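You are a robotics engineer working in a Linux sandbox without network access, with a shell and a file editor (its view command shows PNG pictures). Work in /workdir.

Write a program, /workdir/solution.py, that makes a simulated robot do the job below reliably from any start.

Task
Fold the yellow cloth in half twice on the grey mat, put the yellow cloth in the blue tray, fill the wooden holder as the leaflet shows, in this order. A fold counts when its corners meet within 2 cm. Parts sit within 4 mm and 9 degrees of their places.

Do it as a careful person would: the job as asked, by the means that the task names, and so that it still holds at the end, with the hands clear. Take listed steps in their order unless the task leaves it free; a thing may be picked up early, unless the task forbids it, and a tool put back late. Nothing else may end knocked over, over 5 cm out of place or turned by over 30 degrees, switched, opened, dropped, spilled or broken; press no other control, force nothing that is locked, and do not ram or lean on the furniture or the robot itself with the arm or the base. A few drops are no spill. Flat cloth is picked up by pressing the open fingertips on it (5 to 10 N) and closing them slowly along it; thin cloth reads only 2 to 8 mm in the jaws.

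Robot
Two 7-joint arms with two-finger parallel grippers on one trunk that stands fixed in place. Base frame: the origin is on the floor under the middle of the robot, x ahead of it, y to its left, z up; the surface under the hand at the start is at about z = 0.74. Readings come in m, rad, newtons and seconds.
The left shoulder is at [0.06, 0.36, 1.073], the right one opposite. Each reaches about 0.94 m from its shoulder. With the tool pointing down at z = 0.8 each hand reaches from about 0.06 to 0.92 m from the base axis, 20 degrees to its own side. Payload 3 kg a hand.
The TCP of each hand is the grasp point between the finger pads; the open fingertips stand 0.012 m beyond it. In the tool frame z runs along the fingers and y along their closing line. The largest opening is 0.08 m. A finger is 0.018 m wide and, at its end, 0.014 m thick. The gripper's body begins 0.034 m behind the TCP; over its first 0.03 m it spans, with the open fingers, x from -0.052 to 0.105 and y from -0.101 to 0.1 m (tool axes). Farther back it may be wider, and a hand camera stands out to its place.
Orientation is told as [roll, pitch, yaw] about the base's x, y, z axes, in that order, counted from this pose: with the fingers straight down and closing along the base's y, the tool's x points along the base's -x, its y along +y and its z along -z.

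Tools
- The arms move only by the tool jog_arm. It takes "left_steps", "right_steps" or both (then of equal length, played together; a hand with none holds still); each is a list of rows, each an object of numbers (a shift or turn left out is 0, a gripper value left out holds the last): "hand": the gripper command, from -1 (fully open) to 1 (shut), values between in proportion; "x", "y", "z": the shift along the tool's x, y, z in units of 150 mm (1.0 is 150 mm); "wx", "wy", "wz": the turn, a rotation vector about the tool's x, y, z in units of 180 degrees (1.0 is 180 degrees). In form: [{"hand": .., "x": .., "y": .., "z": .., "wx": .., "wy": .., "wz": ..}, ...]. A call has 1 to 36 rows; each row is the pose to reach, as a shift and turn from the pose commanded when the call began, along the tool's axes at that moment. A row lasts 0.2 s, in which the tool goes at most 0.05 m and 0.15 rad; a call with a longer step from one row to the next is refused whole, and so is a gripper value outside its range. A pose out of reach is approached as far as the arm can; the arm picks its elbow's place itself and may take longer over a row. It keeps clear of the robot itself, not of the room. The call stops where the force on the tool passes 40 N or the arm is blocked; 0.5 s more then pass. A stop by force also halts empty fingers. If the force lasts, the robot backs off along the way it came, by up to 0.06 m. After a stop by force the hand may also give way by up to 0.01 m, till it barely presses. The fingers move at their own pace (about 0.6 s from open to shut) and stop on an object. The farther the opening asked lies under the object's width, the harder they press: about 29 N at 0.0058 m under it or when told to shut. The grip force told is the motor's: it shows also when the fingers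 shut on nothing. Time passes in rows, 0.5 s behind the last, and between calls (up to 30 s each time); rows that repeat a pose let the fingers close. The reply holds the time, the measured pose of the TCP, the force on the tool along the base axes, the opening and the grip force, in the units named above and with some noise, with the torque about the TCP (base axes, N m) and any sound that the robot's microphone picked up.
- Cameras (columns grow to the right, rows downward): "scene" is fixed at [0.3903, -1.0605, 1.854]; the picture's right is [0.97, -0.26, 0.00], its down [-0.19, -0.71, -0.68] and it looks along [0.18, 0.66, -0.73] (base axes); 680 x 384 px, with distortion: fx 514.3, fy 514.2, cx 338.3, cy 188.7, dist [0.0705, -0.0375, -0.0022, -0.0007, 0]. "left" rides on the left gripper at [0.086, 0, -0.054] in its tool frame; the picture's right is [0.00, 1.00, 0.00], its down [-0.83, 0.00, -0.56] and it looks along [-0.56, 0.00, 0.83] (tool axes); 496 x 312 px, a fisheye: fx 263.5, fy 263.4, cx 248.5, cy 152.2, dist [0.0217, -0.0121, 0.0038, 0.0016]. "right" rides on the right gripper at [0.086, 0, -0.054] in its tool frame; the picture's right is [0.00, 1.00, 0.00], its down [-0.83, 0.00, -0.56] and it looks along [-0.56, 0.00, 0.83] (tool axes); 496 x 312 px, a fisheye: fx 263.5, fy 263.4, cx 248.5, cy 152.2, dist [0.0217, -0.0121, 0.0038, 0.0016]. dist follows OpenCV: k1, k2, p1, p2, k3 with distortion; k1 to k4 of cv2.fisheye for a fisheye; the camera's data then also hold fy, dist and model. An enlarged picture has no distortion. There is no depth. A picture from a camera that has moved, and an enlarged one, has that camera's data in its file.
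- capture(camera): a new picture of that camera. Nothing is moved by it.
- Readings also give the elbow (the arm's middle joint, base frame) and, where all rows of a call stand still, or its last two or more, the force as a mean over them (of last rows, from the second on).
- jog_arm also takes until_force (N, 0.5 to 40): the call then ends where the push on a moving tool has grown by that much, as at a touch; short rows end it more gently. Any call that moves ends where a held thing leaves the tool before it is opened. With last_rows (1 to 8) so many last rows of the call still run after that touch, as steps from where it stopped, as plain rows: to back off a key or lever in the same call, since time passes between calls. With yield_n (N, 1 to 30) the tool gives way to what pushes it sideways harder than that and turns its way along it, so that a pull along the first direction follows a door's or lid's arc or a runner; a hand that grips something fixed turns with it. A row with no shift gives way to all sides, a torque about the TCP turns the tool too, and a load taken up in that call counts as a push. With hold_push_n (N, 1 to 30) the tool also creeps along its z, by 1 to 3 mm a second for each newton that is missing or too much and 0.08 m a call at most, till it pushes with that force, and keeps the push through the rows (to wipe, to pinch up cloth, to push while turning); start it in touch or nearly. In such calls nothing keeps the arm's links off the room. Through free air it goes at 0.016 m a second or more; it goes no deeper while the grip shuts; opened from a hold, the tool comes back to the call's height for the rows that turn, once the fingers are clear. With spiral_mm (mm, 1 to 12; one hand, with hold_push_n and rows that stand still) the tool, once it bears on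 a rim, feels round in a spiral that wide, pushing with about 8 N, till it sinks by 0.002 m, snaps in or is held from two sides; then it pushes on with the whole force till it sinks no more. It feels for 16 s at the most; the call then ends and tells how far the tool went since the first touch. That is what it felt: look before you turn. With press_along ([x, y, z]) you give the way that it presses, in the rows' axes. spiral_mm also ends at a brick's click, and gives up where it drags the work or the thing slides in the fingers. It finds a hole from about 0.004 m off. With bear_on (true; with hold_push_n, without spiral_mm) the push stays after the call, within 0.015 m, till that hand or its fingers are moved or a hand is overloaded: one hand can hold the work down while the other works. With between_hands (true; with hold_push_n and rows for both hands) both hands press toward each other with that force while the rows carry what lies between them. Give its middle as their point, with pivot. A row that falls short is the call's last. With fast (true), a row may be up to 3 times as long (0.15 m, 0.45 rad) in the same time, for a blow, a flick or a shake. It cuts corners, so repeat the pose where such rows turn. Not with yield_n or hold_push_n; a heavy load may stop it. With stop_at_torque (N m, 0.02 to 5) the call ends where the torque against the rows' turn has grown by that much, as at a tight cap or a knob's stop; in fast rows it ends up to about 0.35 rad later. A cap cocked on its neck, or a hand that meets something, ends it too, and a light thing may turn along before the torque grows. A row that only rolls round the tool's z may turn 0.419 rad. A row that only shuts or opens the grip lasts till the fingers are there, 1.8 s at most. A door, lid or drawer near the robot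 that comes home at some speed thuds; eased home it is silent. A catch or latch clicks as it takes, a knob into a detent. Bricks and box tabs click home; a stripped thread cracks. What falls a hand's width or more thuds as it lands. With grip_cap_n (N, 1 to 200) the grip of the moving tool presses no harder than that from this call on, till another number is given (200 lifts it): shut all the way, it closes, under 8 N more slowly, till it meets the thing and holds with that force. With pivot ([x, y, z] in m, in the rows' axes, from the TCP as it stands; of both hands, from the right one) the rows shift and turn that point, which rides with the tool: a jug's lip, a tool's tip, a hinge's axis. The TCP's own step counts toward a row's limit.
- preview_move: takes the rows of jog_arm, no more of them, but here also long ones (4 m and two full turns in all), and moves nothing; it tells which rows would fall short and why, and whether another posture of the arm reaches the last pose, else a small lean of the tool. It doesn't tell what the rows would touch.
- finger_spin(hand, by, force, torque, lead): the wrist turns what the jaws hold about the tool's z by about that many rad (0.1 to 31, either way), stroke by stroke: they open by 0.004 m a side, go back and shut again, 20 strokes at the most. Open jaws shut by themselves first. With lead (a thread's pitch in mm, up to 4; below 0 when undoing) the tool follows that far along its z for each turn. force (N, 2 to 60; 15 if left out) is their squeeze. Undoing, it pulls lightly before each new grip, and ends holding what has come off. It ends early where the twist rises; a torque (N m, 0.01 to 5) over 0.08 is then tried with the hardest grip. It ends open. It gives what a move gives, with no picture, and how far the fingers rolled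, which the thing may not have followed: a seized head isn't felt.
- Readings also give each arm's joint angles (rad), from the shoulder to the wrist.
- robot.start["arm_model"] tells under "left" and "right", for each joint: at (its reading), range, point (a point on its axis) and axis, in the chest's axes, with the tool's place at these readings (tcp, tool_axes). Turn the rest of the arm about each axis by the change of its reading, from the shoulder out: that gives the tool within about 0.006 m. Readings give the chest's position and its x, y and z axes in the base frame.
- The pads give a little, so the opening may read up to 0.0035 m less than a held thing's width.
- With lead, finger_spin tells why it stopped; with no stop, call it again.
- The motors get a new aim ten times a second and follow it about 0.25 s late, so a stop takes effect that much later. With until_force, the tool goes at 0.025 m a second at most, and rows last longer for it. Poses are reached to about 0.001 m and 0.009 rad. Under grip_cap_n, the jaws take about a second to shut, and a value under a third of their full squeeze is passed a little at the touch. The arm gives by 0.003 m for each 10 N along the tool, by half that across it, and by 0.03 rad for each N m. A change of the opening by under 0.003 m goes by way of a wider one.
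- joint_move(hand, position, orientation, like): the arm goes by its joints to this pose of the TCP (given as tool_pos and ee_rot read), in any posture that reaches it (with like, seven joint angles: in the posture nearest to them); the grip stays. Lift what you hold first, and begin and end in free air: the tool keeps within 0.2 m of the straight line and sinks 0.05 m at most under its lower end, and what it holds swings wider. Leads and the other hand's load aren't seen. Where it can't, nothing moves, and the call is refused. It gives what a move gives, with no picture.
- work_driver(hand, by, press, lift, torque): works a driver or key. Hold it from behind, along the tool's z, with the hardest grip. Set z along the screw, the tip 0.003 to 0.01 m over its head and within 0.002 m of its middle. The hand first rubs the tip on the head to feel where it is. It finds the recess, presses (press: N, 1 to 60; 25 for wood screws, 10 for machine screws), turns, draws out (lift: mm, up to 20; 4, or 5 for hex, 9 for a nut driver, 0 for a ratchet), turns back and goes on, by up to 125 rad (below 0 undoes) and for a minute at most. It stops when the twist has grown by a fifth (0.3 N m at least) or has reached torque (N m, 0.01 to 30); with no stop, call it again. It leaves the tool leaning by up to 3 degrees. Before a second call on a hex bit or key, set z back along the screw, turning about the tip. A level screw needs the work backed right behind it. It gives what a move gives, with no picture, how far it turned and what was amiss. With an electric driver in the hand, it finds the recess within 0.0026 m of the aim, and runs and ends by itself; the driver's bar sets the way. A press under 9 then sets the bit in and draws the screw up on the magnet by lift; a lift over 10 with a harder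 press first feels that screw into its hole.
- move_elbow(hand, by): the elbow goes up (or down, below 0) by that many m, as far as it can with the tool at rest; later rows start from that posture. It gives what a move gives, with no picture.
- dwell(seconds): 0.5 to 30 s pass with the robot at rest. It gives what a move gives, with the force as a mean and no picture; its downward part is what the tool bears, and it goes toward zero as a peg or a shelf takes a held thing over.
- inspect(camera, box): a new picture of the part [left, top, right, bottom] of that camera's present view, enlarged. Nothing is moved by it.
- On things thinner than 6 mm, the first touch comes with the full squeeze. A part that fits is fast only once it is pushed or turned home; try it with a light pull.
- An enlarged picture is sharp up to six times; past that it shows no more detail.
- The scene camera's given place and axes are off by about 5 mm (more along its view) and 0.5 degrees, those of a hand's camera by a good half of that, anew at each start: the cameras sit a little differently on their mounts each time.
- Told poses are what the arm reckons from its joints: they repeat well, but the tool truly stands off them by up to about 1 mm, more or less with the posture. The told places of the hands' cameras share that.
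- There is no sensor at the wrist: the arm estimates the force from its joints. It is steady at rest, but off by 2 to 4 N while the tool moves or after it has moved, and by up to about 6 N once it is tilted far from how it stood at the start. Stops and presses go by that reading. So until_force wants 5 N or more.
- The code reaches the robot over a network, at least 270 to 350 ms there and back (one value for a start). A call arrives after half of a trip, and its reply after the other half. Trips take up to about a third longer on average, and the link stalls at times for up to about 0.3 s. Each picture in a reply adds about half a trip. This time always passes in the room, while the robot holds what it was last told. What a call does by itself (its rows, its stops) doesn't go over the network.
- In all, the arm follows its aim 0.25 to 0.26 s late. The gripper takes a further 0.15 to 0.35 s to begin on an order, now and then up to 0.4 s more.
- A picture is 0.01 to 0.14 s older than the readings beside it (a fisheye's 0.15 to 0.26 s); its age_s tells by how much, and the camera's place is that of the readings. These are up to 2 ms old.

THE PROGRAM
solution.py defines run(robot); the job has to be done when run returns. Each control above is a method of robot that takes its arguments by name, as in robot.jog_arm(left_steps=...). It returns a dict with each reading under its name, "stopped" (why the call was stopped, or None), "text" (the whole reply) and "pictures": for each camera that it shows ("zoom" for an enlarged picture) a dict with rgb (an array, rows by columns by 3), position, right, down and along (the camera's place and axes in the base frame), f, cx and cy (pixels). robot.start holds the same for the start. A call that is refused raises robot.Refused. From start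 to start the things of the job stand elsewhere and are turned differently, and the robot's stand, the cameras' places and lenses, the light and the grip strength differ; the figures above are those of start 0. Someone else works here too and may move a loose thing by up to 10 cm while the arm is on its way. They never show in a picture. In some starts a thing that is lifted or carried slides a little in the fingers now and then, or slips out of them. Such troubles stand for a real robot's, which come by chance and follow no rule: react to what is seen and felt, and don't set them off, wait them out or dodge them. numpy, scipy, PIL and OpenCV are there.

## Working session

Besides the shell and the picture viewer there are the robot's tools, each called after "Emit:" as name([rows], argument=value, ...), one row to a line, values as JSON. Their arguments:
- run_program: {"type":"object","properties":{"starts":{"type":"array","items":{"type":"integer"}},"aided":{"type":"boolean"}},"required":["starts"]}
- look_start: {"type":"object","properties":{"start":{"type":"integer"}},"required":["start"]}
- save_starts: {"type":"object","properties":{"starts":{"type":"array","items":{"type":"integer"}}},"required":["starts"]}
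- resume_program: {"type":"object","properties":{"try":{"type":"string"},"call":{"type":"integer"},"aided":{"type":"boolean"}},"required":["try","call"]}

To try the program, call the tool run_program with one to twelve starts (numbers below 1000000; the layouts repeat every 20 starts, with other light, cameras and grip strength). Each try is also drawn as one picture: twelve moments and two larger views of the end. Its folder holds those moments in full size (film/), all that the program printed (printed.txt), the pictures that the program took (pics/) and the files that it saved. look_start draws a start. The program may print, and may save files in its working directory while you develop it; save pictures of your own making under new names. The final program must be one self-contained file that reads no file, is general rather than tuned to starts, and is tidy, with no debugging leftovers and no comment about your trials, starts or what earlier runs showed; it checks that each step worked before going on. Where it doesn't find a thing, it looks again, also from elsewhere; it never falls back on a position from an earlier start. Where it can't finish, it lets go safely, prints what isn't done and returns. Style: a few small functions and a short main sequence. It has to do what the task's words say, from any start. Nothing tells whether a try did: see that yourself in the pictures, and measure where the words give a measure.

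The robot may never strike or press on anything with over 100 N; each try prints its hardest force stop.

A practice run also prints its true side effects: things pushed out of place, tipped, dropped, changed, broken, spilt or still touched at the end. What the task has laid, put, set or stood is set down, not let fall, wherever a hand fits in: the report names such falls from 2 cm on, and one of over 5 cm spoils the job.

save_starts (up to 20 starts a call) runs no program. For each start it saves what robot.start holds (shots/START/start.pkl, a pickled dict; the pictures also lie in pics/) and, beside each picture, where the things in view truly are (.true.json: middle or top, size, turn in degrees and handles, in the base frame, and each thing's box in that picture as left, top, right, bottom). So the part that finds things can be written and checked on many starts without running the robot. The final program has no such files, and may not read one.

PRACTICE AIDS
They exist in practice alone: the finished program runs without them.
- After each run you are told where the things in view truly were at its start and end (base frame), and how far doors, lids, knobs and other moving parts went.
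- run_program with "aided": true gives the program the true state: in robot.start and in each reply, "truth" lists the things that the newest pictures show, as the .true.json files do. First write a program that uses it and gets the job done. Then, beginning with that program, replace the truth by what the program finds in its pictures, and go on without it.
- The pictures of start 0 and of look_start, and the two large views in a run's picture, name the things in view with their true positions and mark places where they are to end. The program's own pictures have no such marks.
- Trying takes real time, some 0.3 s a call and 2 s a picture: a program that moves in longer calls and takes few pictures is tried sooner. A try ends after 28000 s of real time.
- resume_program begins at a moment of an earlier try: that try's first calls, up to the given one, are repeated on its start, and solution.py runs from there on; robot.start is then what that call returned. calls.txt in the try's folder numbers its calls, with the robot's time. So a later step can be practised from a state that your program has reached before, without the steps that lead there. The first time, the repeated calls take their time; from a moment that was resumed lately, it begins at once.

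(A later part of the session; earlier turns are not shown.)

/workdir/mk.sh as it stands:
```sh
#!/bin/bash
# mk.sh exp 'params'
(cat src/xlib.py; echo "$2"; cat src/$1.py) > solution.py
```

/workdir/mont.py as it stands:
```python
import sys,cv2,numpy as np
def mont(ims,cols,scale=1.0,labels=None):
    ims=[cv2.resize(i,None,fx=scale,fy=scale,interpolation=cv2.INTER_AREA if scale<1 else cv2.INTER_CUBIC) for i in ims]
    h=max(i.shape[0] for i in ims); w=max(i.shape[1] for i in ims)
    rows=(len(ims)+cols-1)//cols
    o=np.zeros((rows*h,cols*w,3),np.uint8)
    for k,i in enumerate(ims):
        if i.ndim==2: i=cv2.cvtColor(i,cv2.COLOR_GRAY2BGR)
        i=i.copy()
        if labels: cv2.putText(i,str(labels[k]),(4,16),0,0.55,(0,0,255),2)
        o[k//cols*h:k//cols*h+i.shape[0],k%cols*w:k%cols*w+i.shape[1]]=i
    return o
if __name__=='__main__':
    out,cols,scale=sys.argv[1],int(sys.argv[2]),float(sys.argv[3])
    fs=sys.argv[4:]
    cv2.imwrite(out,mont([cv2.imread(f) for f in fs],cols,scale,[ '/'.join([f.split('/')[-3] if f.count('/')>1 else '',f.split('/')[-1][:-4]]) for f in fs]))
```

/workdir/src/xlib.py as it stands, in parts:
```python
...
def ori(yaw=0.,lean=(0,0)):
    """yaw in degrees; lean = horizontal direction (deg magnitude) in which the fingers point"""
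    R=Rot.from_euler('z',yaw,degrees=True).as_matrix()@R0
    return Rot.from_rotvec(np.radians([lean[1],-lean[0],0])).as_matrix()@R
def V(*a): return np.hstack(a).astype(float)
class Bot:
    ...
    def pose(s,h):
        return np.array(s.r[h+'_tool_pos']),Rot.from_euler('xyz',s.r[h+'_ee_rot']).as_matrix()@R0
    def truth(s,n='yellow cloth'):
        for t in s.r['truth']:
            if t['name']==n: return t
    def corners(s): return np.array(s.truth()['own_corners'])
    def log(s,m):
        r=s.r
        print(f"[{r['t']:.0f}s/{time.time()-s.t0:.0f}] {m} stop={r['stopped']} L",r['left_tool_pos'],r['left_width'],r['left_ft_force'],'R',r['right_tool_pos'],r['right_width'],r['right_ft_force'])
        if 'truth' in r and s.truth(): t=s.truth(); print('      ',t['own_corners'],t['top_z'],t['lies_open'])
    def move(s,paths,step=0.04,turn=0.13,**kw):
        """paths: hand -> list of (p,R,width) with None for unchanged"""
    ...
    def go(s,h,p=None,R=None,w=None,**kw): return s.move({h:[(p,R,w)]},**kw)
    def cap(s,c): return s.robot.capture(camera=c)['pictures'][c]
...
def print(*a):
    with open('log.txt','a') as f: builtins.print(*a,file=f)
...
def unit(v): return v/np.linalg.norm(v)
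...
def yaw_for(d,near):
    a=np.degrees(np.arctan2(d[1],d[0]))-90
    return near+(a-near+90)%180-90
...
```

View /workdir/v/a.png

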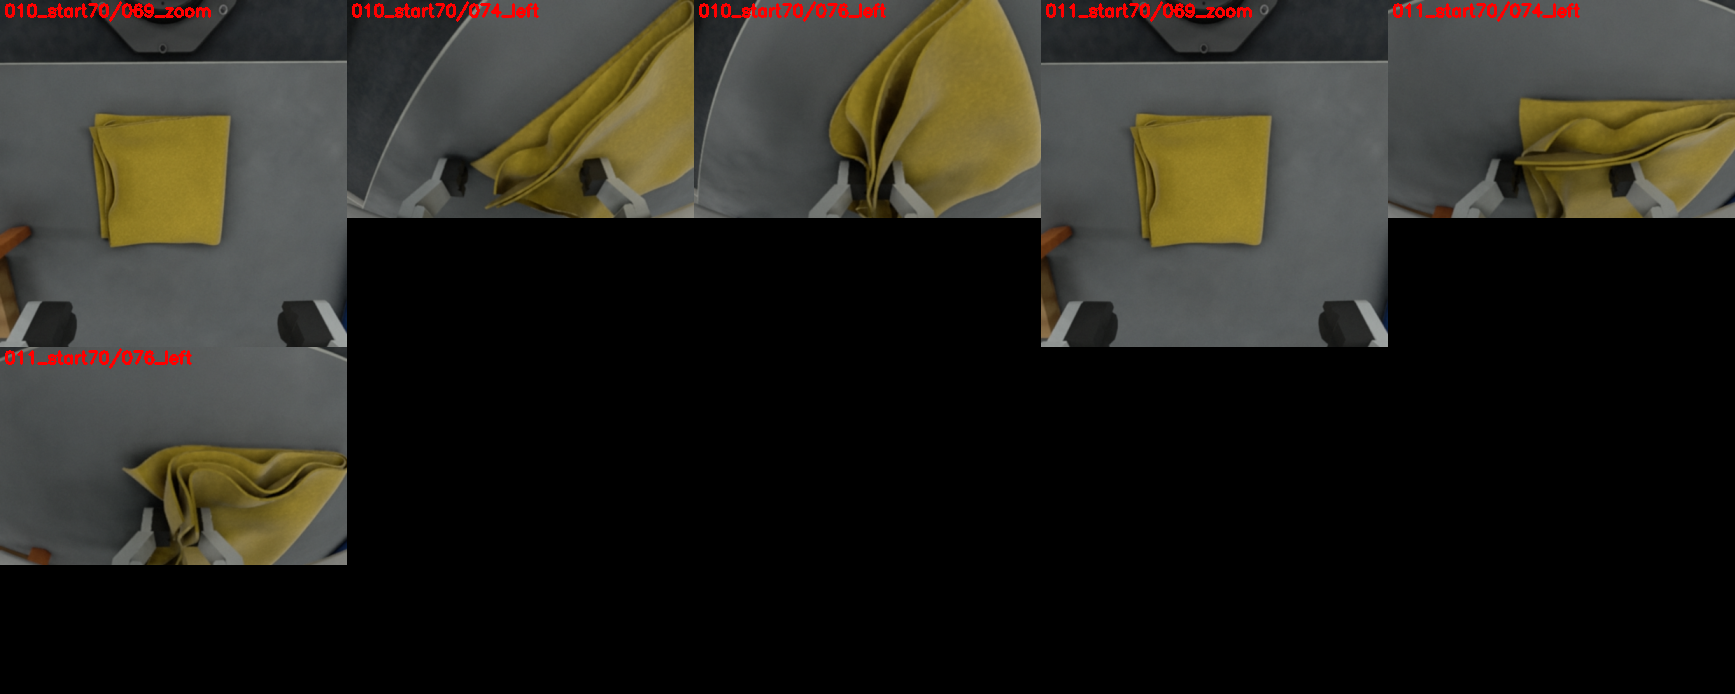

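```bash
cd /workdir && cat > src/e6.py <<'EOF'
def rep(b,m):
    C=b.corners(); D=np.linalg.norm(C[:,None]-C[None],axis=-1); D2=np.linalg.norm(C[:,None,:2]-C[None,:,:2],axis=-1)
    print(m,'max3',round(D.max(),3),'max2',round(D2.max(),3),b.truth()['top_z'],b.truth()['lies_open'],b.truth()['corners'])
def run(robot):
    b=Bot(robot); b.r=robot.dwell(seconds=0.5); h='left'
    T=V(0.653,0.371); yaw=yaw_for(d,near); R=ori(yaw,d*lean); g=tip+d*(w/2-.005)
    b.move({h:[(V(g,0.84),R,w),(V(g,.775),R,w)]})
    b.go(h,V(g,.745),R,until_force=6,step=0.003)
    p=b.pose(h)[0]
    b.move({h:[(p+V(d*(w-x)/2,0),R,x) for x in np.linspace(w,0,12)[1:]]+[(None,None,0)]*2},hold_push_n=7); b.log('pinched')
    p=b.pose(h)[0][:2]; far=T+d*(ln+w-.005)/2
    b.move({h:[(V(p+d*ln*.3,.752+ln*.7),None,None),(V(p+d*ln*.8,.752+ln),None,None),(V(p+d*ln*.8,.81+ln),None,None)]},step=.02); rep(b,'lift')
    b.move({h:[(V(far+d*.01,.81+ln),None,None)],'right':[(V(.62,.02,.93),ori(90,(0,20)),None)]},step=.02)
    b.cap('right')
    R2=ori(yaw,d*lean2)
    b.move({h:[(V(far+d*.01,.765+ln),None,None),(V(far-d*.05,.756+ln-.025),None,None),(V(far-d*ln*.8,.756+ln*.4),R2,None),(V(far-d*ln,.768),R2,None)]},step=.015); b.log('laid')
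    b.cap(h); p=b.pose(h)[0]
    b.move({h:[(p+V(-d*x/2,0),ori(yaw),x) for x in(.01,.02,.03,.04,.05,.06,.06)]},step=.02); b.log('open'); b.cap(h)
    p=b.pose(h)[0][:2]
    b.move({h:[(V(p,zw),None,None),(V(p-d*.04,zw),None,None)]},step=.008); b.log('wiped'); b.cap(h)
    b.go(h,V(p-d*.04,.86))
    b.log('up'); rep(b,'end'); b.cap(h)
EOF
./mk.sh e6 'tip=V(.430,-.056);d=unit(V(1,1));near=-45;lean=1.5;w=.06;ln=.15;lean2=0;zw=.765'
```

```text
(no output)
```

Emit:
resume_program(try="008_start70", call=49, aided=true)

```text
start 70: the program ran to its end; ended at 156 s after 15 calls; force stops 0; side effects: none; picture: runs/012_start70/film.png
truly, at the start (base frame, m): yellow cloth middle [0.545, 0.014, 0.757], its own corners [[0.543, 0.035, 0.741], [0.598, 0.002, 0.741], [0.456, -0.066, 0.741], [0.435, 0.106, 0.741]], 31% lying open; grey mat top [0.73, 0.045, 0.74], turned -90.0 degrees; cloth tray top [0.653, 0.371, 0.744], turned -89.0 degrees; finger cot jar middle [0.489, -0.409, 0.769], turned -170.0 degrees; cleaner bottle middle [0.465, -0.264, 0.79], turned -43.0 degrees; oil bottle middle [0.421, -0.466, 0.787], turned 9.0 degrees; dusting brush middle [0.538, -0.341, 0.787], turned -114.0 degrees; deburring stone middle [0.567, -0.164, 0.777], turned -81.0 degrees; wooden holder middle [0.655, -0.285, 0.754], turned -90.0 degrees
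truly, at the end (base frame, m): yellow cloth middle [0.649, 0.364, 0.761], its own corners [[0.578, 0.293, 0.769], [0.577, 0.299, 0.761], [0.614, 0.368, 0.748], [0.573, 0.297, 0.77]], 23% lying open; grey mat top [0.73, 0.045, 0.74], turned -90.0 degrees; cloth tray top [0.636, 0.354, 0.744], turned -90.0 degrees; finger cot jar middle [0.489, -0.409, 0.769], turned -170.0 degrees; cleaner bottle middle [0.465, -0.264, 0.79], turned -43.0 degrees; oil bottle middle [0.421, -0.466, 0.787], turned 9.0 degrees; dusting brush middle [0.538, -0.341, 0.787], turned -114.0 degrees; deburring stone middle [0.567, -0.164, 0.777], turned -81.0 degrees; blue tray middle [0.636, 0.354, 0.754], turned -90.0 degrees; wooden holder middle [0.655, -0.285, 0.754], turned -90.0 degrees; leaflet middle [0.913, -0.302, 0.873], turned -98.0 degrees
```

```bash
cd /workdir && ./mk.sh e6 'tip=V(.495,-.060);d=unit(V(0,1));near=0;lean=2;w=.05;ln=.105;lean2=0;zw=.765'
```

```text
(no output)
```

Emit:
resume_program(try="008_start70", call=49, aided=true)

```text
start 70: the program ran to its end; ended at 153 s after 15 calls; force stops 0; side effects: none; picture: runs/013_start70/film.png
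truly, at the start (base frame, m): yellow cloth middle [0.545, 0.014, 0.757], its own corners [[0.543, 0.035, 0.741], [0.598, 0.002, 0.741], [0.456, -0.066, 0.741], [0.435, 0.106, 0.741]], 31% lying open; grey mat top [0.73, 0.045, 0.74], turned -90.0 degrees; cloth tray top [0.653, 0.371, 0.744], turned -89.0 degrees; finger cot jar middle [0.489, -0.409, 0.769], turned -170.0 degrees; cleaner bottle middle [0.465, -0.264, 0.79], turned -43.0 degrees; oil bottle middle [0.421, -0.466, 0.787], turned 9.0 degrees; dusting brush middle [0.538, -0.341, 0.787], turned -114.0 degrees; deburring stone middle [0.567, -0.164, 0.777], turned -81.0 degrees; wooden holder middle [0.655, -0.285, 0.754], turned -90.0 degrees
truly, at the end (base frame, m): yellow cloth middle [0.662, 0.34, 0.75], its own corners [[0.598, 0.279, 0.78], [0.596, 0.283, 0.773], [0.596, 0.277, 0.745], [0.599, 0.282, 0.779]], 25% lying open; grey mat top [0.73, 0.045, 0.74], turned -90.0 degrees; cloth tray top [0.653, 0.33, 0.744], turned -90.0 degrees; finger cot jar middle [0.489, -0.409, 0.769], turned -170.0 degrees; cleaner bottle middle [0.465, -0.264, 0.79], turned -43.0 degrees; oil bottle middle [0.421, -0.466, 0.787], turned 9.0 degrees; dusting brush middle [0.538, -0.341, 0.787], turned -114.0 degrees; deburring stone middle [0.567, -0.164, 0.777], turned -81.0 degrees; blue tray middle [0.653, 0.33, 0.754], turned -90.0 degrees; wooden holder middle [0.655, -0.285, 0.754], turned -90.0 degrees; leaflet middle [0.913, -0.302, 0.873], turned -98.0 degrees
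```

```bash
cd /workdir; for r in 012 013; do cat runs/${r}_start70/log.txt | sed 's/ R \[.*//; s/stop=stopped.* got//' | grep -v ^STOP; done;  python3 mont.py v/a.png 5 0.7 $(ls runs/012_start70/pics/*.png | tail -5) $(ls runs/013_start70/pics/*.png | tail -5)
```

```text
[133s/21] pinched stop=None L [0.4685, -0.0194, 0.755] 0.0055 [-3.5, -3.1, 8.5]
       [[0.473, -0.026, 0.77], [0.467, -0.02, 0.763], [0.434, -0.052, 0.741], [0.474, -0.026, 0.775]] 0.775 0.24
lift max3 0.261 max2 0.121 0.978 0.18 [[0.616, 0.003, 0.866], [0.609, 0.125, 0.819], [0.454, 0.049, 0.79], [0.45, 0.014, 0.747]]
[148s/80] laid stop=None L [0.6188, 0.3366, 0.7685] 0.0035 [1.4, 0.4, 0.2]
       [[0.625, 0.331, 0.783], [0.618, 0.337, 0.776], [0.632, 0.385, 0.747], [0.627, 0.333, 0.789]] 0.81 0.21
[151s/94] open stop=None L [0.5978, 0.315, 0.7687] 0.0603 [1.6, 0.9, -0.5]
       [[0.598, 0.314, 0.774], [0.597, 0.319, 0.766], [0.631, 0.385, 0.747], [0.596, 0.318, 0.773]] 0.807 0.22
[153s/104] wiped stop=None L [0.5694, 0.287, 0.765] 0.0603 [3.1, 0.7, -1.0]
       [[0.578, 0.29, 0.765], [0.578, 0.297, 0.758], [0.615, 0.368, 0.748], [0.572, 0.294, 0.766]] 0.806 0.23
[155s/111] up stop=None L [0.5688, 0.2873, 0.8597] 0.0603 [1.0, 0.7, -2.0]
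       [[0.578, 0.293, 0.769], [0.577, 0.299, 0.761], [0.614, 0.368, 0.748], [0.573, 0.297, 0.77]] 0.806 0.23
end max3 0.086 max2 0.083 0.806 0.23 [[0.722, 0.4, 0.76], [0.619, 0.458, 0.749], [0.573, 0.297, 0.77], [0.701, 0.325, 0.757]]
[132s/25] pinched stop=None L [0.496, -0.0174, 0.7547] 0.007 [-0.2, -5.2, 6.4]
       [[0.461, -0.035, 0.78], [0.447, -0.028, 0.769], [0.442, -0.052, 0.741], [0.462, -0.022, 0.784]] 0.784 0.23
lift max3 0.06 max2 0.045 0.929 0.08 [[0.579, 0.084, 0.795], [0.436, 0.089, 0.84], [0.444, 0.036, 0.896], [0.572, 0.041, 0.92]]
[145s/72] laid stop=None L [0.654, 0.3409, 0.7683] 0.0061 [1.0, 0.4, -0.9]
       [[0.598, 0.337, 0.788], [0.602, 0.34, 0.773], [0.599, 0.319, 0.745], [0.6, 0.342, 0.788]] 0.788 0.23
[148s/86] open stop=None L [0.6544, 0.3108, 0.7681] 0.06 [0.6, 1.2, -1.9]
       [[0.599, 0.32, 0.782], [0.598, 0.325, 0.774], [0.596, 0.317, 0.745], [0.6, 0.323, 0.781]] 0.782 0.25
[151s/102] wiped stop=None L [0.6539, 0.271, 0.7656] 0.0597 [2.4, 2.8, -0.5]
       [[0.599, 0.281, 0.781], [0.597, 0.285, 0.774], [0.596, 0.278, 0.745], [0.599, 0.284, 0.78]] 0.781 0.26
[153s/112] up stop=None L [0.6548, 0.2706, 0.8586] 0.06 [1.2, 0.2, -1.4]
       [[0.598, 0.279, 0.78], [0.596, 0.283, 0.773], [0.596, 0.277, 0.745], [0.599, 0.282, 0.779]] 0.78 0.25
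end max3 0.035 max2 0.006 0.78 0.25 [[0.74, 0.272, 0.756], [0.74, 0.413, 0.747], [0.592, 0.416, 0.753], [0.596, 0.277, 0.745]]
```

View /workdir/v/a.png

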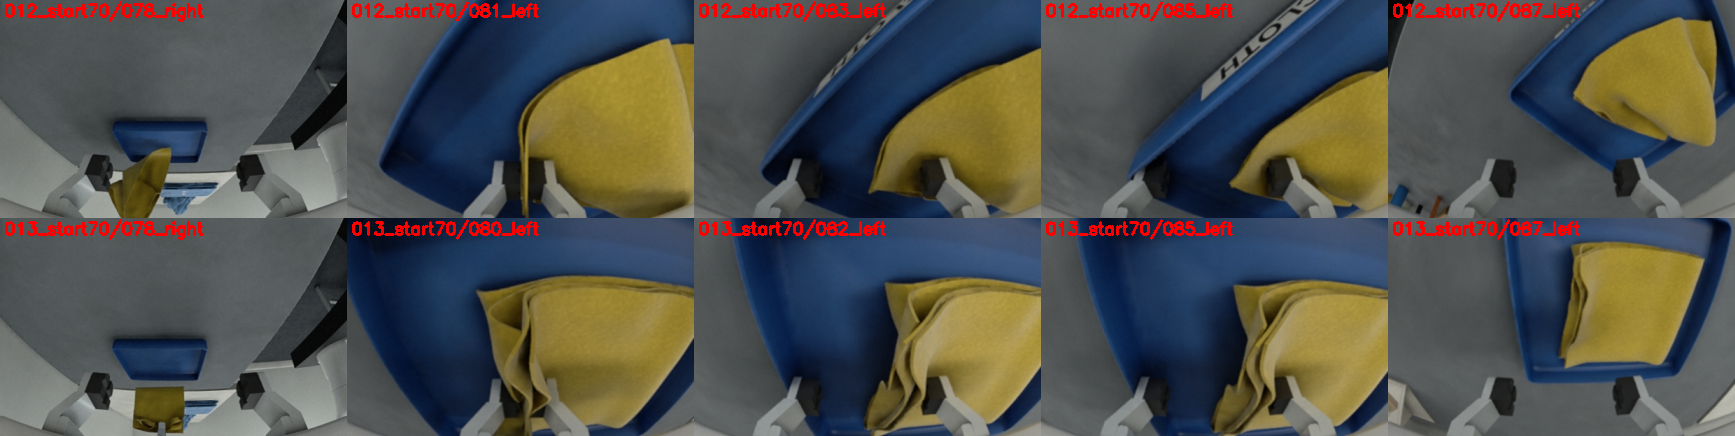

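```bash
cd /workdir && cat > src/e7.py <<'EOF'
def rep(b,m):
    C=b.corners(); D=np.linalg.norm(C[:,None]-C[None],axis=-1); D2=np.linalg.norm(C[:,None,:2]-C[None,:,:2],axis=-1)
    print(m,round(b.r['t']),'max3',round(D.max(),3),'max2',round(D2.max(),3),b.truth()['top_z'],b.truth()['own_corners'],b.r['left_tool_pos'],b.r['left_ft_force'])
def run(robot):
    b=Bot(robot); b.r=robot.dwell(seconds=0.5); h='left'; R=ori(0); rep(b,'start')
    g=V(.448,-.048)
    b.move({h:[(V(g,0.84),R,0),(V(g,.81),R,0)]}); b.cap(h)
    b.go(h,V(g,.761),step=.008); rep(b,'pressed'); b.go(h,V(g,.81)); rep(b,'up'); b.cap(h)
    b.go(h,V(g,.761),step=.008); b.r=robot.dwell(seconds=8); rep(b,'pressed long'); b.go(h,V(g,.81)); rep(b,'up'); b.cap(h)
    b.go(h,V(g,.77)); b.go(h,V(g,.745),until_force=6,step=.003); rep(b,'pressed 6N'); b.go(h,V(g,.81)); rep(b,'up'); b.cap(h)
    d=unit(V(1,1))
    for z in (.762,.759):
        b.move({h:[(V(g+d*.06,.80),R,0),(V(g+d*.06,z),R,0),(V(g-d*.025,z),R,0),(V(g-d*.025,.81),R,0)]},step=.01); rep(b,'wiped'); b.cap(h)
EOF
./mk.sh e7 ''
```

```text
(no output)
```

Emit:
resume_program(try="008_start70", call=49, aided=true)

```text
start 70: the program ran to its end; ended at 164 s after 18 calls; force stops 0; side effects: none; picture: runs/014_start70/film.png
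truly, at the start (base frame, m): yellow cloth middle [0.545, 0.014, 0.757], its own corners [[0.543, 0.035, 0.741], [0.598, 0.002, 0.741], [0.456, -0.066, 0.741], [0.435, 0.106, 0.741]], 31% lying open; grey mat top [0.73, 0.045, 0.74], turned -90.0 degrees; cloth tray top [0.653, 0.371, 0.744], turned -89.0 degrees; finger cot jar middle [0.489, -0.409, 0.769], turned -170.0 degrees; cleaner bottle middle [0.465, -0.264, 0.79], turned -43.0 degrees; oil bottle middle [0.421, -0.466, 0.787], turned 9.0 degrees; dusting brush middle [0.538, -0.341, 0.787], turned -114.0 degrees; deburring stone middle [0.567, -0.164, 0.777], turned -81.0 degrees; wooden holder middle [0.655, -0.285, 0.754], turned -90.0 degrees
truly, at the end (base frame, m): yellow cloth middle [0.503, 0.013, 0.744], its own corners [[0.438, -0.058, 0.751], [0.434, -0.055, 0.75], [0.429, -0.057, 0.741], [0.437, -0.052, 0.751]], 26% lying open; grey mat top [0.73, 0.045, 0.74], turned -90.0 degrees; cloth tray top [0.653, 0.371, 0.744], turned -89.0 degrees; finger cot jar middle [0.489, -0.409, 0.769], turned -170.0 degrees; cleaner bottle middle [0.465, -0.264, 0.79], turned -43.0 degrees; oil bottle middle [0.421, -0.466, 0.787], turned 9.0 degrees; dusting brush middle [0.538, -0.341, 0.787], turned -114.0 degrees; deburring stone middle [0.567, -0.164, 0.777], turned -81.0 degrees; wooden holder middle [0.655, -0.285, 0.754], turned -90.0 degrees
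```

```bash
cd /workdir; cat runs/014_start70/log.txt | grep -v ^STOP;  python3 mont.py v/a.png 3 1 $(ls runs/014_start70/pics/*.png | tail -6)
```

```text
start 124 max3 0.031 max2 0.017 0.768 [[0.443, -0.057, 0.767], [0.441, -0.043, 0.763], [0.43, -0.056, 0.741], [0.444, -0.049, 0.768]] [0.5099, 0.0295, 0.9801] [0.7, -0.7, -2.2]
pressed 129 max3 0.015 max2 0.013 0.761 [[0.438, -0.057, 0.745], [0.433, -0.053, 0.744], [0.43, -0.056, 0.741], [0.442, -0.05, 0.747]] [0.4483, -0.049, 0.7611] [1.0, 0.0, -0.4]
up 131 max3 0.023 max2 0.014 0.762 [[0.439, -0.058, 0.758], [0.436, -0.05, 0.756], [0.429, -0.057, 0.741], [0.441, -0.05, 0.759]] [0.4481, -0.0476, 0.8101] [0.3, -1.0, -2.5]
pressed long 142 max3 0.013 max2 0.012 0.763 [[0.438, -0.057, 0.745], [0.433, -0.053, 0.744], [0.43, -0.057, 0.741], [0.44, -0.05, 0.746]] [0.4483, -0.0479, 0.7604] [1.4, 0.0, 0.3]
up 144 max3 0.02 max2 0.013 0.762 [[0.438, -0.058, 0.755], [0.435, -0.05, 0.754], [0.429, -0.057, 0.741], [0.44, -0.051, 0.757]] [0.4474, -0.0477, 0.8104] [1.5, -0.5, -1.2]
pressed 6N 148 max3 0.013 max2 0.012 0.757 [[0.438, -0.057, 0.743], [0.433, -0.053, 0.742], [0.43, -0.057, 0.741], [0.44, -0.05, 0.744]] [0.4488, -0.0485, 0.7575] [-0.1, -0.3, 0.0]
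up 149 max3 0.016 max2 0.011 0.758 [[0.438, -0.058, 0.752], [0.434, -0.054, 0.751], [0.429, -0.057, 0.741], [0.439, -0.052, 0.752]] [0.4471, -0.0473, 0.809] [1.1, -1.0, -1.7]
wiped 156 max3 0.015 max2 0.01 0.758 [[0.438, -0.058, 0.752], [0.434, -0.054, 0.751], [0.429, -0.057, 0.741], [0.438, -0.052, 0.752]] [0.43, -0.0651, 0.8097] [0.6, 0.2, -2.8]
wiped 163 max3 0.014 max2 0.009 0.757 [[0.438, -0.058, 0.751], [0.434, -0.055, 0.75], [0.429, -0.057, 0.741], [0.437, -0.052, 0.751]] [0.4303, -0.0663, 0.81] [0.5, 0.8, -2.8]
```

View /workdir/v/a.png

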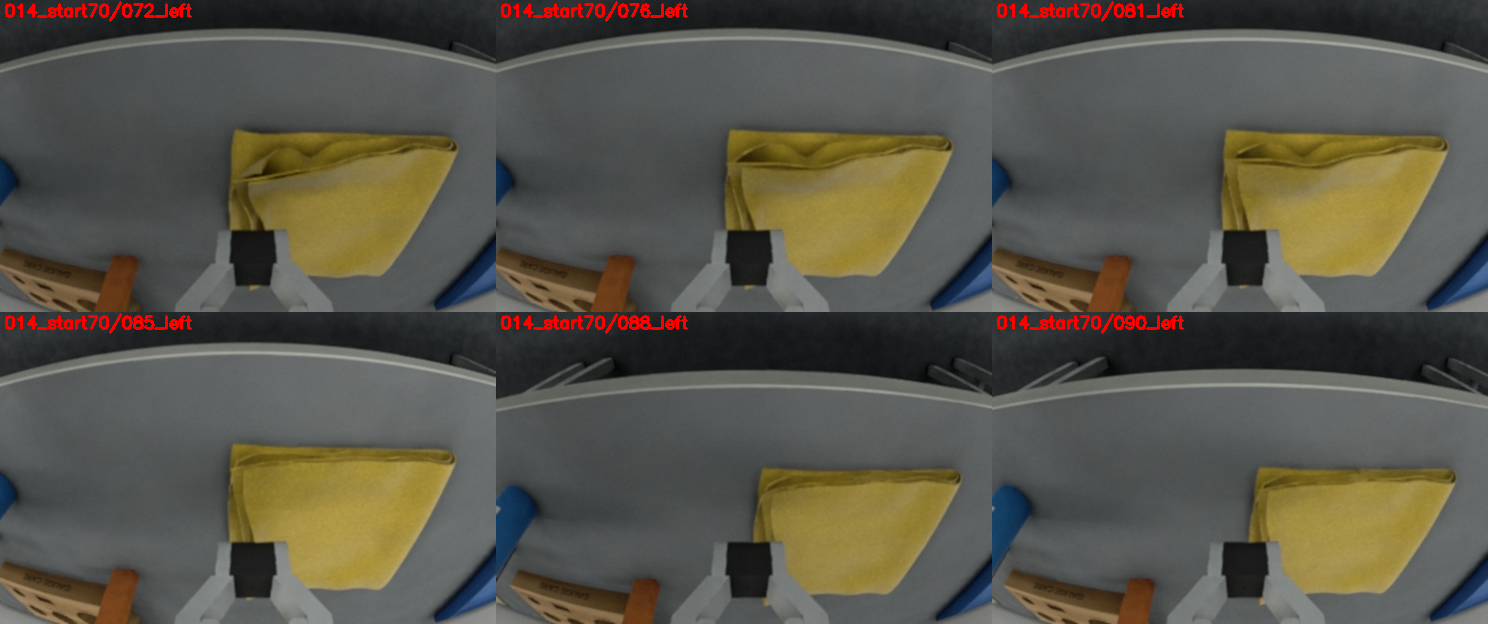

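```bash
cd /workdir
python3 - <<'EOF'
import pickle,json,numpy as np
np.set_printoptions(precision=3,suppress=True,linewidth=200)
for s in range(20):
    d=pickle.load(open(f'shots/{s}/start.pkl','rb'))
    T={}
    for c in('scene','left','right'):
        for t in json.load(open(f'shots/{s}/pics/000_{c}.true.json'))['things']: T[t['name']]=t
    x0=T['grey mat']['top'][0]-.34; h=T['wooden holder']['centre']
    f=lambda n:'%5.2f %5.2f'%tuple((T[n].get('centre') or T[n]['top'])[:2])
    print(s,'L',np.round(d['left_tool_pos'],2),'R',np.round(d['right_tool_pos'],2),np.round(d['right_ee_rot'],1),'x0 %.2f'%x0,'H',f('wooden holder'),'T',f('cloth tray'),int(T['cloth tray']['yaw']),'|',' | '.join(f(n) for n in('finger cot jar','cleaner bottle','oil bottle','dusting brush','deburring stone')),int(T['dusting brush']['yaw']))
print(d['arm_model']['right']); print([k for k in d]); print(d['chest position'],d['chest axes'])
EOF
```

```text
0 L [0.48 0.07 1.05] R [ 0.47 -0.27  0.99] [0. 0. 0.] x0 0.44 H  0.70 -0.28 T  0.59  0.39 -106 |  0.63 -0.47 |  0.52 -0.15 |  0.49 -0.29 |  0.55 -0.33 |  0.57 -0.15 -91
1 L [0.55 0.18 1.02] R [ 0.5  -0.32  1.05] [0. 0. 0.] x0 0.49 H  0.76 -0.28 T  0.81  0.37 -60 |  0.77 -0.07 |  0.55 -0.29 |  0.52 -0.12 |  0.63 -0.37 |  0.55 -0.21 -100Traceback (most recent call last):
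  File "<stdin>", line 8, in <module>
KeyError: 'wooden holder'
```

```bash
cd /workdir && cat > truth.py <<'EOF'
import pickle,json,glob,re
def layout(s):
    T={}
    for d in glob.glob('/workdir/shots/*'):
        if int(d.split('/')[-1])%20==s%20:
            for f in glob.glob(d+'/pics/*.true.json'):
                for t in json.load(open(f))['things']: T[t['name']]=t
    m=T['grey mat']['top']
    T.setdefault('wooden holder',{'centre':[m[0]-.075,m[1]-.33,.754],'yaw':-90})
    return T
EOF
python3 - <<'EOF'
import pickle,json,numpy as np
from truth import layout
np.set_printoptions(precision=3,suppress=True,linewidth=200)
for s in range(20):
    d=pickle.load(open(f'shots/{s}/start.pkl','rb'))
    T=layout(s)
    x0=T['grey mat']['top'][0]-.34
    f=lambda n:'%4.2f %5.2f'%tuple((T[n].get('centre') or T[n]['top'])[:2]) if n in T else '    ?     '
    print(s,'L',np.round(d['left_tool_pos'],2),'R',np.round(d['right_tool_pos'],2),round(d['right_ee_rot'][2],1),'x0 %.2f'%x0,'H',f('wooden holder'),'T',f('cloth tray'),'|',' | '.join(f(n) for n in('finger cot jar','cleaner bottle','oil bottle','dusting brush','deburring stone')),int(T.get('dusting brush',{'yaw':0})['yaw']),d['chest position'][2])
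print(d['arm_model']['right']); print([k for k in d]); print(d['chest position'],d['chest axes'])
EOF
```

```text
0 L [0.48 0.07 1.05] R [ 0.47 -0.27  0.99] 0.0 x0 0.44 H 0.70 -0.28 T 0.59  0.39 | 0.63 -0.47 | 0.52 -0.15 | 0.49 -0.29 | 0.55 -0.33 | 0.57 -0.15 -91 1.0731
1 L [0.55 0.18 1.02] R [ 0.5  -0.32  1.05] 0.0 x0 0.49 H 0.76 -0.28 T 0.81  0.37 | 0.77 -0.07 | 0.55 -0.29 | 0.52 -0.12 | 0.63 -0.37 | 0.55 -0.21 -100 1.073
2 L [0.52 0.12 1.09] R [ 0.51 -0.3   1.06] 0.0 x0 0.59 H 0.85 -0.23 T 0.78  0.41 | 0.68 -0.41 | 0.67 -0.16 | 0.81 -0.37 | 0.65 -0.24 | 0.74 -0.16 -105 1.0729
3 L [0.5  0.18 1.07] R [ 0.58 -0.31  1.06] -0.0 x0 0.54 H 0.81 -0.28 T 0.84  0.36 | 0.65 -0.27 | 0.59 -0.07 | 0.71 -0.17 | 0.69 -0.36 | 0.59 -0.20 -86 1.0731
4 L [0.58 0.13 1.07] R [ 0.5  -0.27  1.03] -0.0 x0 0.59 H 0.85 -0.23 T 0.79  0.40 | 0.87 -0.40 | 0.63 -0.20 | 0.69 -0.17 | 0.74 -0.33 | 0.79 -0.08 -81 1.073
5 L [0.62 0.16 1.05] R [ 0.58 -0.34  1.04] 0.0 x0 0.49 H 0.76 -0.28 T 0.79  0.27 | 0.60 -0.41 | 0.62 -0.06 | 0.60 -0.24 | 0.55 -0.32 | 0.65 -0.24 -109 1.073
6 L [0.63 0.12 1.05] R [ 0.46 -0.26  1.02] 0.0 x0 0.44 H 0.70 -0.28 T 0.60  0.34 | 0.56 -0.15 | 0.67 -0.11 | 0.48 -0.44 | 0.52 -0.22 | 0.59 -0.25 -96 1.073
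7 L [0.55 0.17 1.08] R [ 0.47 -0.35  1.07] 0.0 x0 0.54 H 0.81 -0.29 T 0.83  0.41 | 0.59 -0.44 | 0.81 -0.14 | 0.73 -0.44 | 0.67 -0.26 | 0.72 -0.15 -123 1.073
8 L [0.64 0.17 1.01] R [ 0.55 -0.39  1.07] 0.0 x0 0.54 H 0.81 -0.34 T 0.86  0.31 | 0.74 -0.56 | 0.80 -0.19 | 0.70 -0.25 | 0.63 -0.35 | 0.64 -0.23 -70 1.073
9 L [0.59 0.13 0.99] R [ 0.47 -0.27  1.09] 0.0 x0 0.54 H 0.81 -0.34 T 0.85  0.26 | 0.67 -0.17 | 0.66 -0.43 | 0.58 -0.16 | 0.65 -0.34 | 0.67 -0.30 -59 1.0729
10 L [0.41 0.05 1.09] R [ 0.42 -0.35  1.09] 0.0 x0 0.39 H 0.66 -0.28 T 0.65  0.37 | 0.49 -0.41 | 0.47 -0.26 | 0.42 -0.47 | 0.54 -0.34 | 0.57 -0.16 -114 1.0729
11 L [0.5  0.11 1.08] R [ 0.48 -0.35  0.99] 0.0 x0 0.49 H 0.76 -0.28 T 0.71  0.39 | 0.58 -0.44 | 0.68 -0.07 | 0.58 -0.30 | 0.67 -0.34 | 0.58 -0.23 -80 1.0729
12 L [0.67 0.16 1.08] R [ 0.46 -0.32  1.05] -0.0 x0 0.49 H 0.76 -0.34 T 0.77  0.29 | 0.75 -0.51 | 0.69 -0.12 | 0.53 -0.12 | 0.63 -0.42 | 0.71 -0.17 -73 1.0729
13 L [0.61 0.17 1.07] R [ 0.52 -0.33  1.05] -0.0 x0 0.54 H 0.81 -0.28 T 0.74  0.37 | 0.61 -0.26 | 0.68 -0.12 | 0.62 -0.45 | 0.69 -0.34 | 0.69 -0.27 -122 1.073
14 L [0.48 0.08 1.04] R [ 0.29 -0.71  1.  ] 0.0 x0 0.44 H 0.71 -0.34 T 0.61  0.37 | 0.67 -0.16 | 0.59 -0.48 | 0.54 -0.37 | 0.60 -0.28 | 0.49 -0.23 -119 1.0731
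15 L [0.53 0.15 1.  ] R [ 0.56 -0.29  1.07] 0.0 x0 0.49 H 0.76 -0.28 T 0.73  0.33 | 0.65 -0.52 | 0.68 -0.08 | 0.54 -0.34 | 0.53 -0.21 | 0.56 -0.13 -92 1.0729
16 L [0.48 0.08 1.01] R [ 0.45 -0.43  1.06] 0.0 x0 0.44 H 0.70 -0.34 T 0.63  0.33 | 0.65 -0.47 | 0.55 -0.19 | 0.46 -0.52 | 0.61 -0.32 | 0.51 -0.26 -117 1.0729
17 L [0.53 0.09 1.04] R [ 0.45 -0.33  1.08] -0.0 x0 0.44 H 0.70 -0.34 T 0.73  0.32 | 0.52 -0.33 | 0.56 -0.17 | 0.55 -0.23 | 0.62 -0.43 | 0.48 -0.19 -69 1.073
18 L [0.65 0.24 1.  ] R [ 0.57 -0.22  1.07] 0.0 x0 0.54 H 0.81 -0.18 T 0.76  0.50 | 0.60 -0.28 | 0.57 -0.08 | 0.64 -0.15 | 0.72 -0.12 | 0.63 -0.07 -102 1.073
19 L [0.66 0.16 1.03] R [ 0.54 -0.24  1.01] 0.0 x0 0.49 H 0.76 -0.23 T 0.61  0.40 | 0.67  0.00 | 0.60 -0.38 | 0.60 -0.17 | 0.63 -0.30 | 0.62 -0.23 -110 1.073
{'at': [0.16127, -0.09233, 0.09233, 2.34433, 0.01082, 0.88977, 0.24627], 'range': [[-2.86234, 2.86234], [-1.72788, 1.72788], [-2.86234, 2.86234], [0.10472, 3.03687], [-2.86234, 2.86234], [-0.57596, 3.12414], [-3.64774, 2.07694]], 'point': [[0.06, -0.36, 0.0], [0.06, -0.36, 0.0], [0.0312, -0.3647, 0.3147], [0.1107, -0.344, 0.3222], [0.4502, -0.2577, 0.1444], [0.4502, -0.2577, 0.1444], [0.5354, -0.2363, 0.0374]], 'axis': [[0.0, 0.0, 1.0], [-0.1606, 0.987, 0.0], [-0.091, -0.0148, 0.9957], [-0.2506, 0.9681, -0.0085], [0.7532, 0.1894, -0.6299], [-0.2439, 0.9698, 0.0], [-0.0004, -0.0002, -1.0]], 'slides': [False, False, False, False, False, False, False], 'tcp': [0.5354, -0.2363, -0.0626], 'tool_axes': [[-1.0, -0.0001, 0.0004], [-0.0001, 1.0, -0.0002], [-0.0004, -0.0002, -1.0]]}
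['stopped', 'text', 't', 'left_tool_pos', 'left_ee_rot', 'left_ft_force', 'left_torque', 'left_width', 'left_grip_force', 'left_joint angles', 'left_elbow', 'right_tool_pos', 'right_ee_rot', 'right_ft_force', 'right_torque', 'right_width', 'right_grip_force', 'right_joint angles', 'right_elbow', 'chest position', 'chest axes', 'pictures', 'arm_model']
[-0.0, 0.0, 1.073] [[1.0, -0.0002, 0.0], [0.0002, 1.0, 0.0], [0.0, 0.0, 1.0]]
```

```bash
cd /workdir && cat > src/e8.py <<'EOF'
NAMES=('finger cot jar','cleaner bottle','oil bottle','dusting brush','deburring stone')
def run(robot):
    b=Bot(robot); D={}; T={}
    def note():
        for t in b.r['truth']: T[t['name']]=t
    def both(l,r,w=None): b.move({'left':[(l[0],l[1],w)],'right':[(r[0],r[1],w)]},step=.045); note()
    def cap(k,c):
        r=robot.capture(camera=c); D[k]=r['pictures'][c]; D[k]['tool']=b.pose(c); D[k]['w']=b.r[c+'_width']
        for t in r['truth']: T[t['name']]=t
    def zoom(k,c,box):
        D[k]=robot.inspect(camera=c,box=box)['pictures']['zoom']; D[k]['tool']=b.pose(c); D[k]['w']=b.r[c+'_width']
    both((V(.50,.30,1.10),ori(0,(-15,0))),(V(.50,-.10,1.10),ori(0,(-15,0))))
    cap('s1l','left'); cap('s1r','right')
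    for c in('left','right'): zoom('open'+c,c,[90,190,406,312])
    both((V(.58,.12,1.10),ori(0,(-15,0))),(V(.58,-.42,1.10),ori(0,(-15,0))))
    cap('s2l','left'); cap('s2r','right')
    b.move({h:[(None,None,0)]*2 for h in('left','right')})
    for c in('left','right'): zoom('shut'+c,c,[188,202,308,312])
    both((V(.45,.35,1.10),ori(0,(-15,0))),(None,None),.08)
    for i,n in enumerate(NAMES):
        c=np.array(T[n]['centre'][:2]); u=c-V(.06,-.36); ln=unit(u)*np.clip((np.linalg.norm(u)-.76)*300,0,20)
        for j,yaw in enumerate(((0,100),(100,0))[i%2]):
            b.go('right',V(c,.875),ori(yaw,ln),step=.045,turn=.14); cap(f'{n}{j}','right')
    c=np.array(T['wooden holder']['centre'][:2])
    b.go('right',V(c-V(.04,0),.90),ori(0)); cap('holder0','right')
    b.go('right',V(c-V(.06,0),.90),ori(90)); cap('holder1','right')
    pickle.dump((D,T),open('data.pkl','wb'))
EOF
./mk.sh e8 ''
```

```text
(no output)
```

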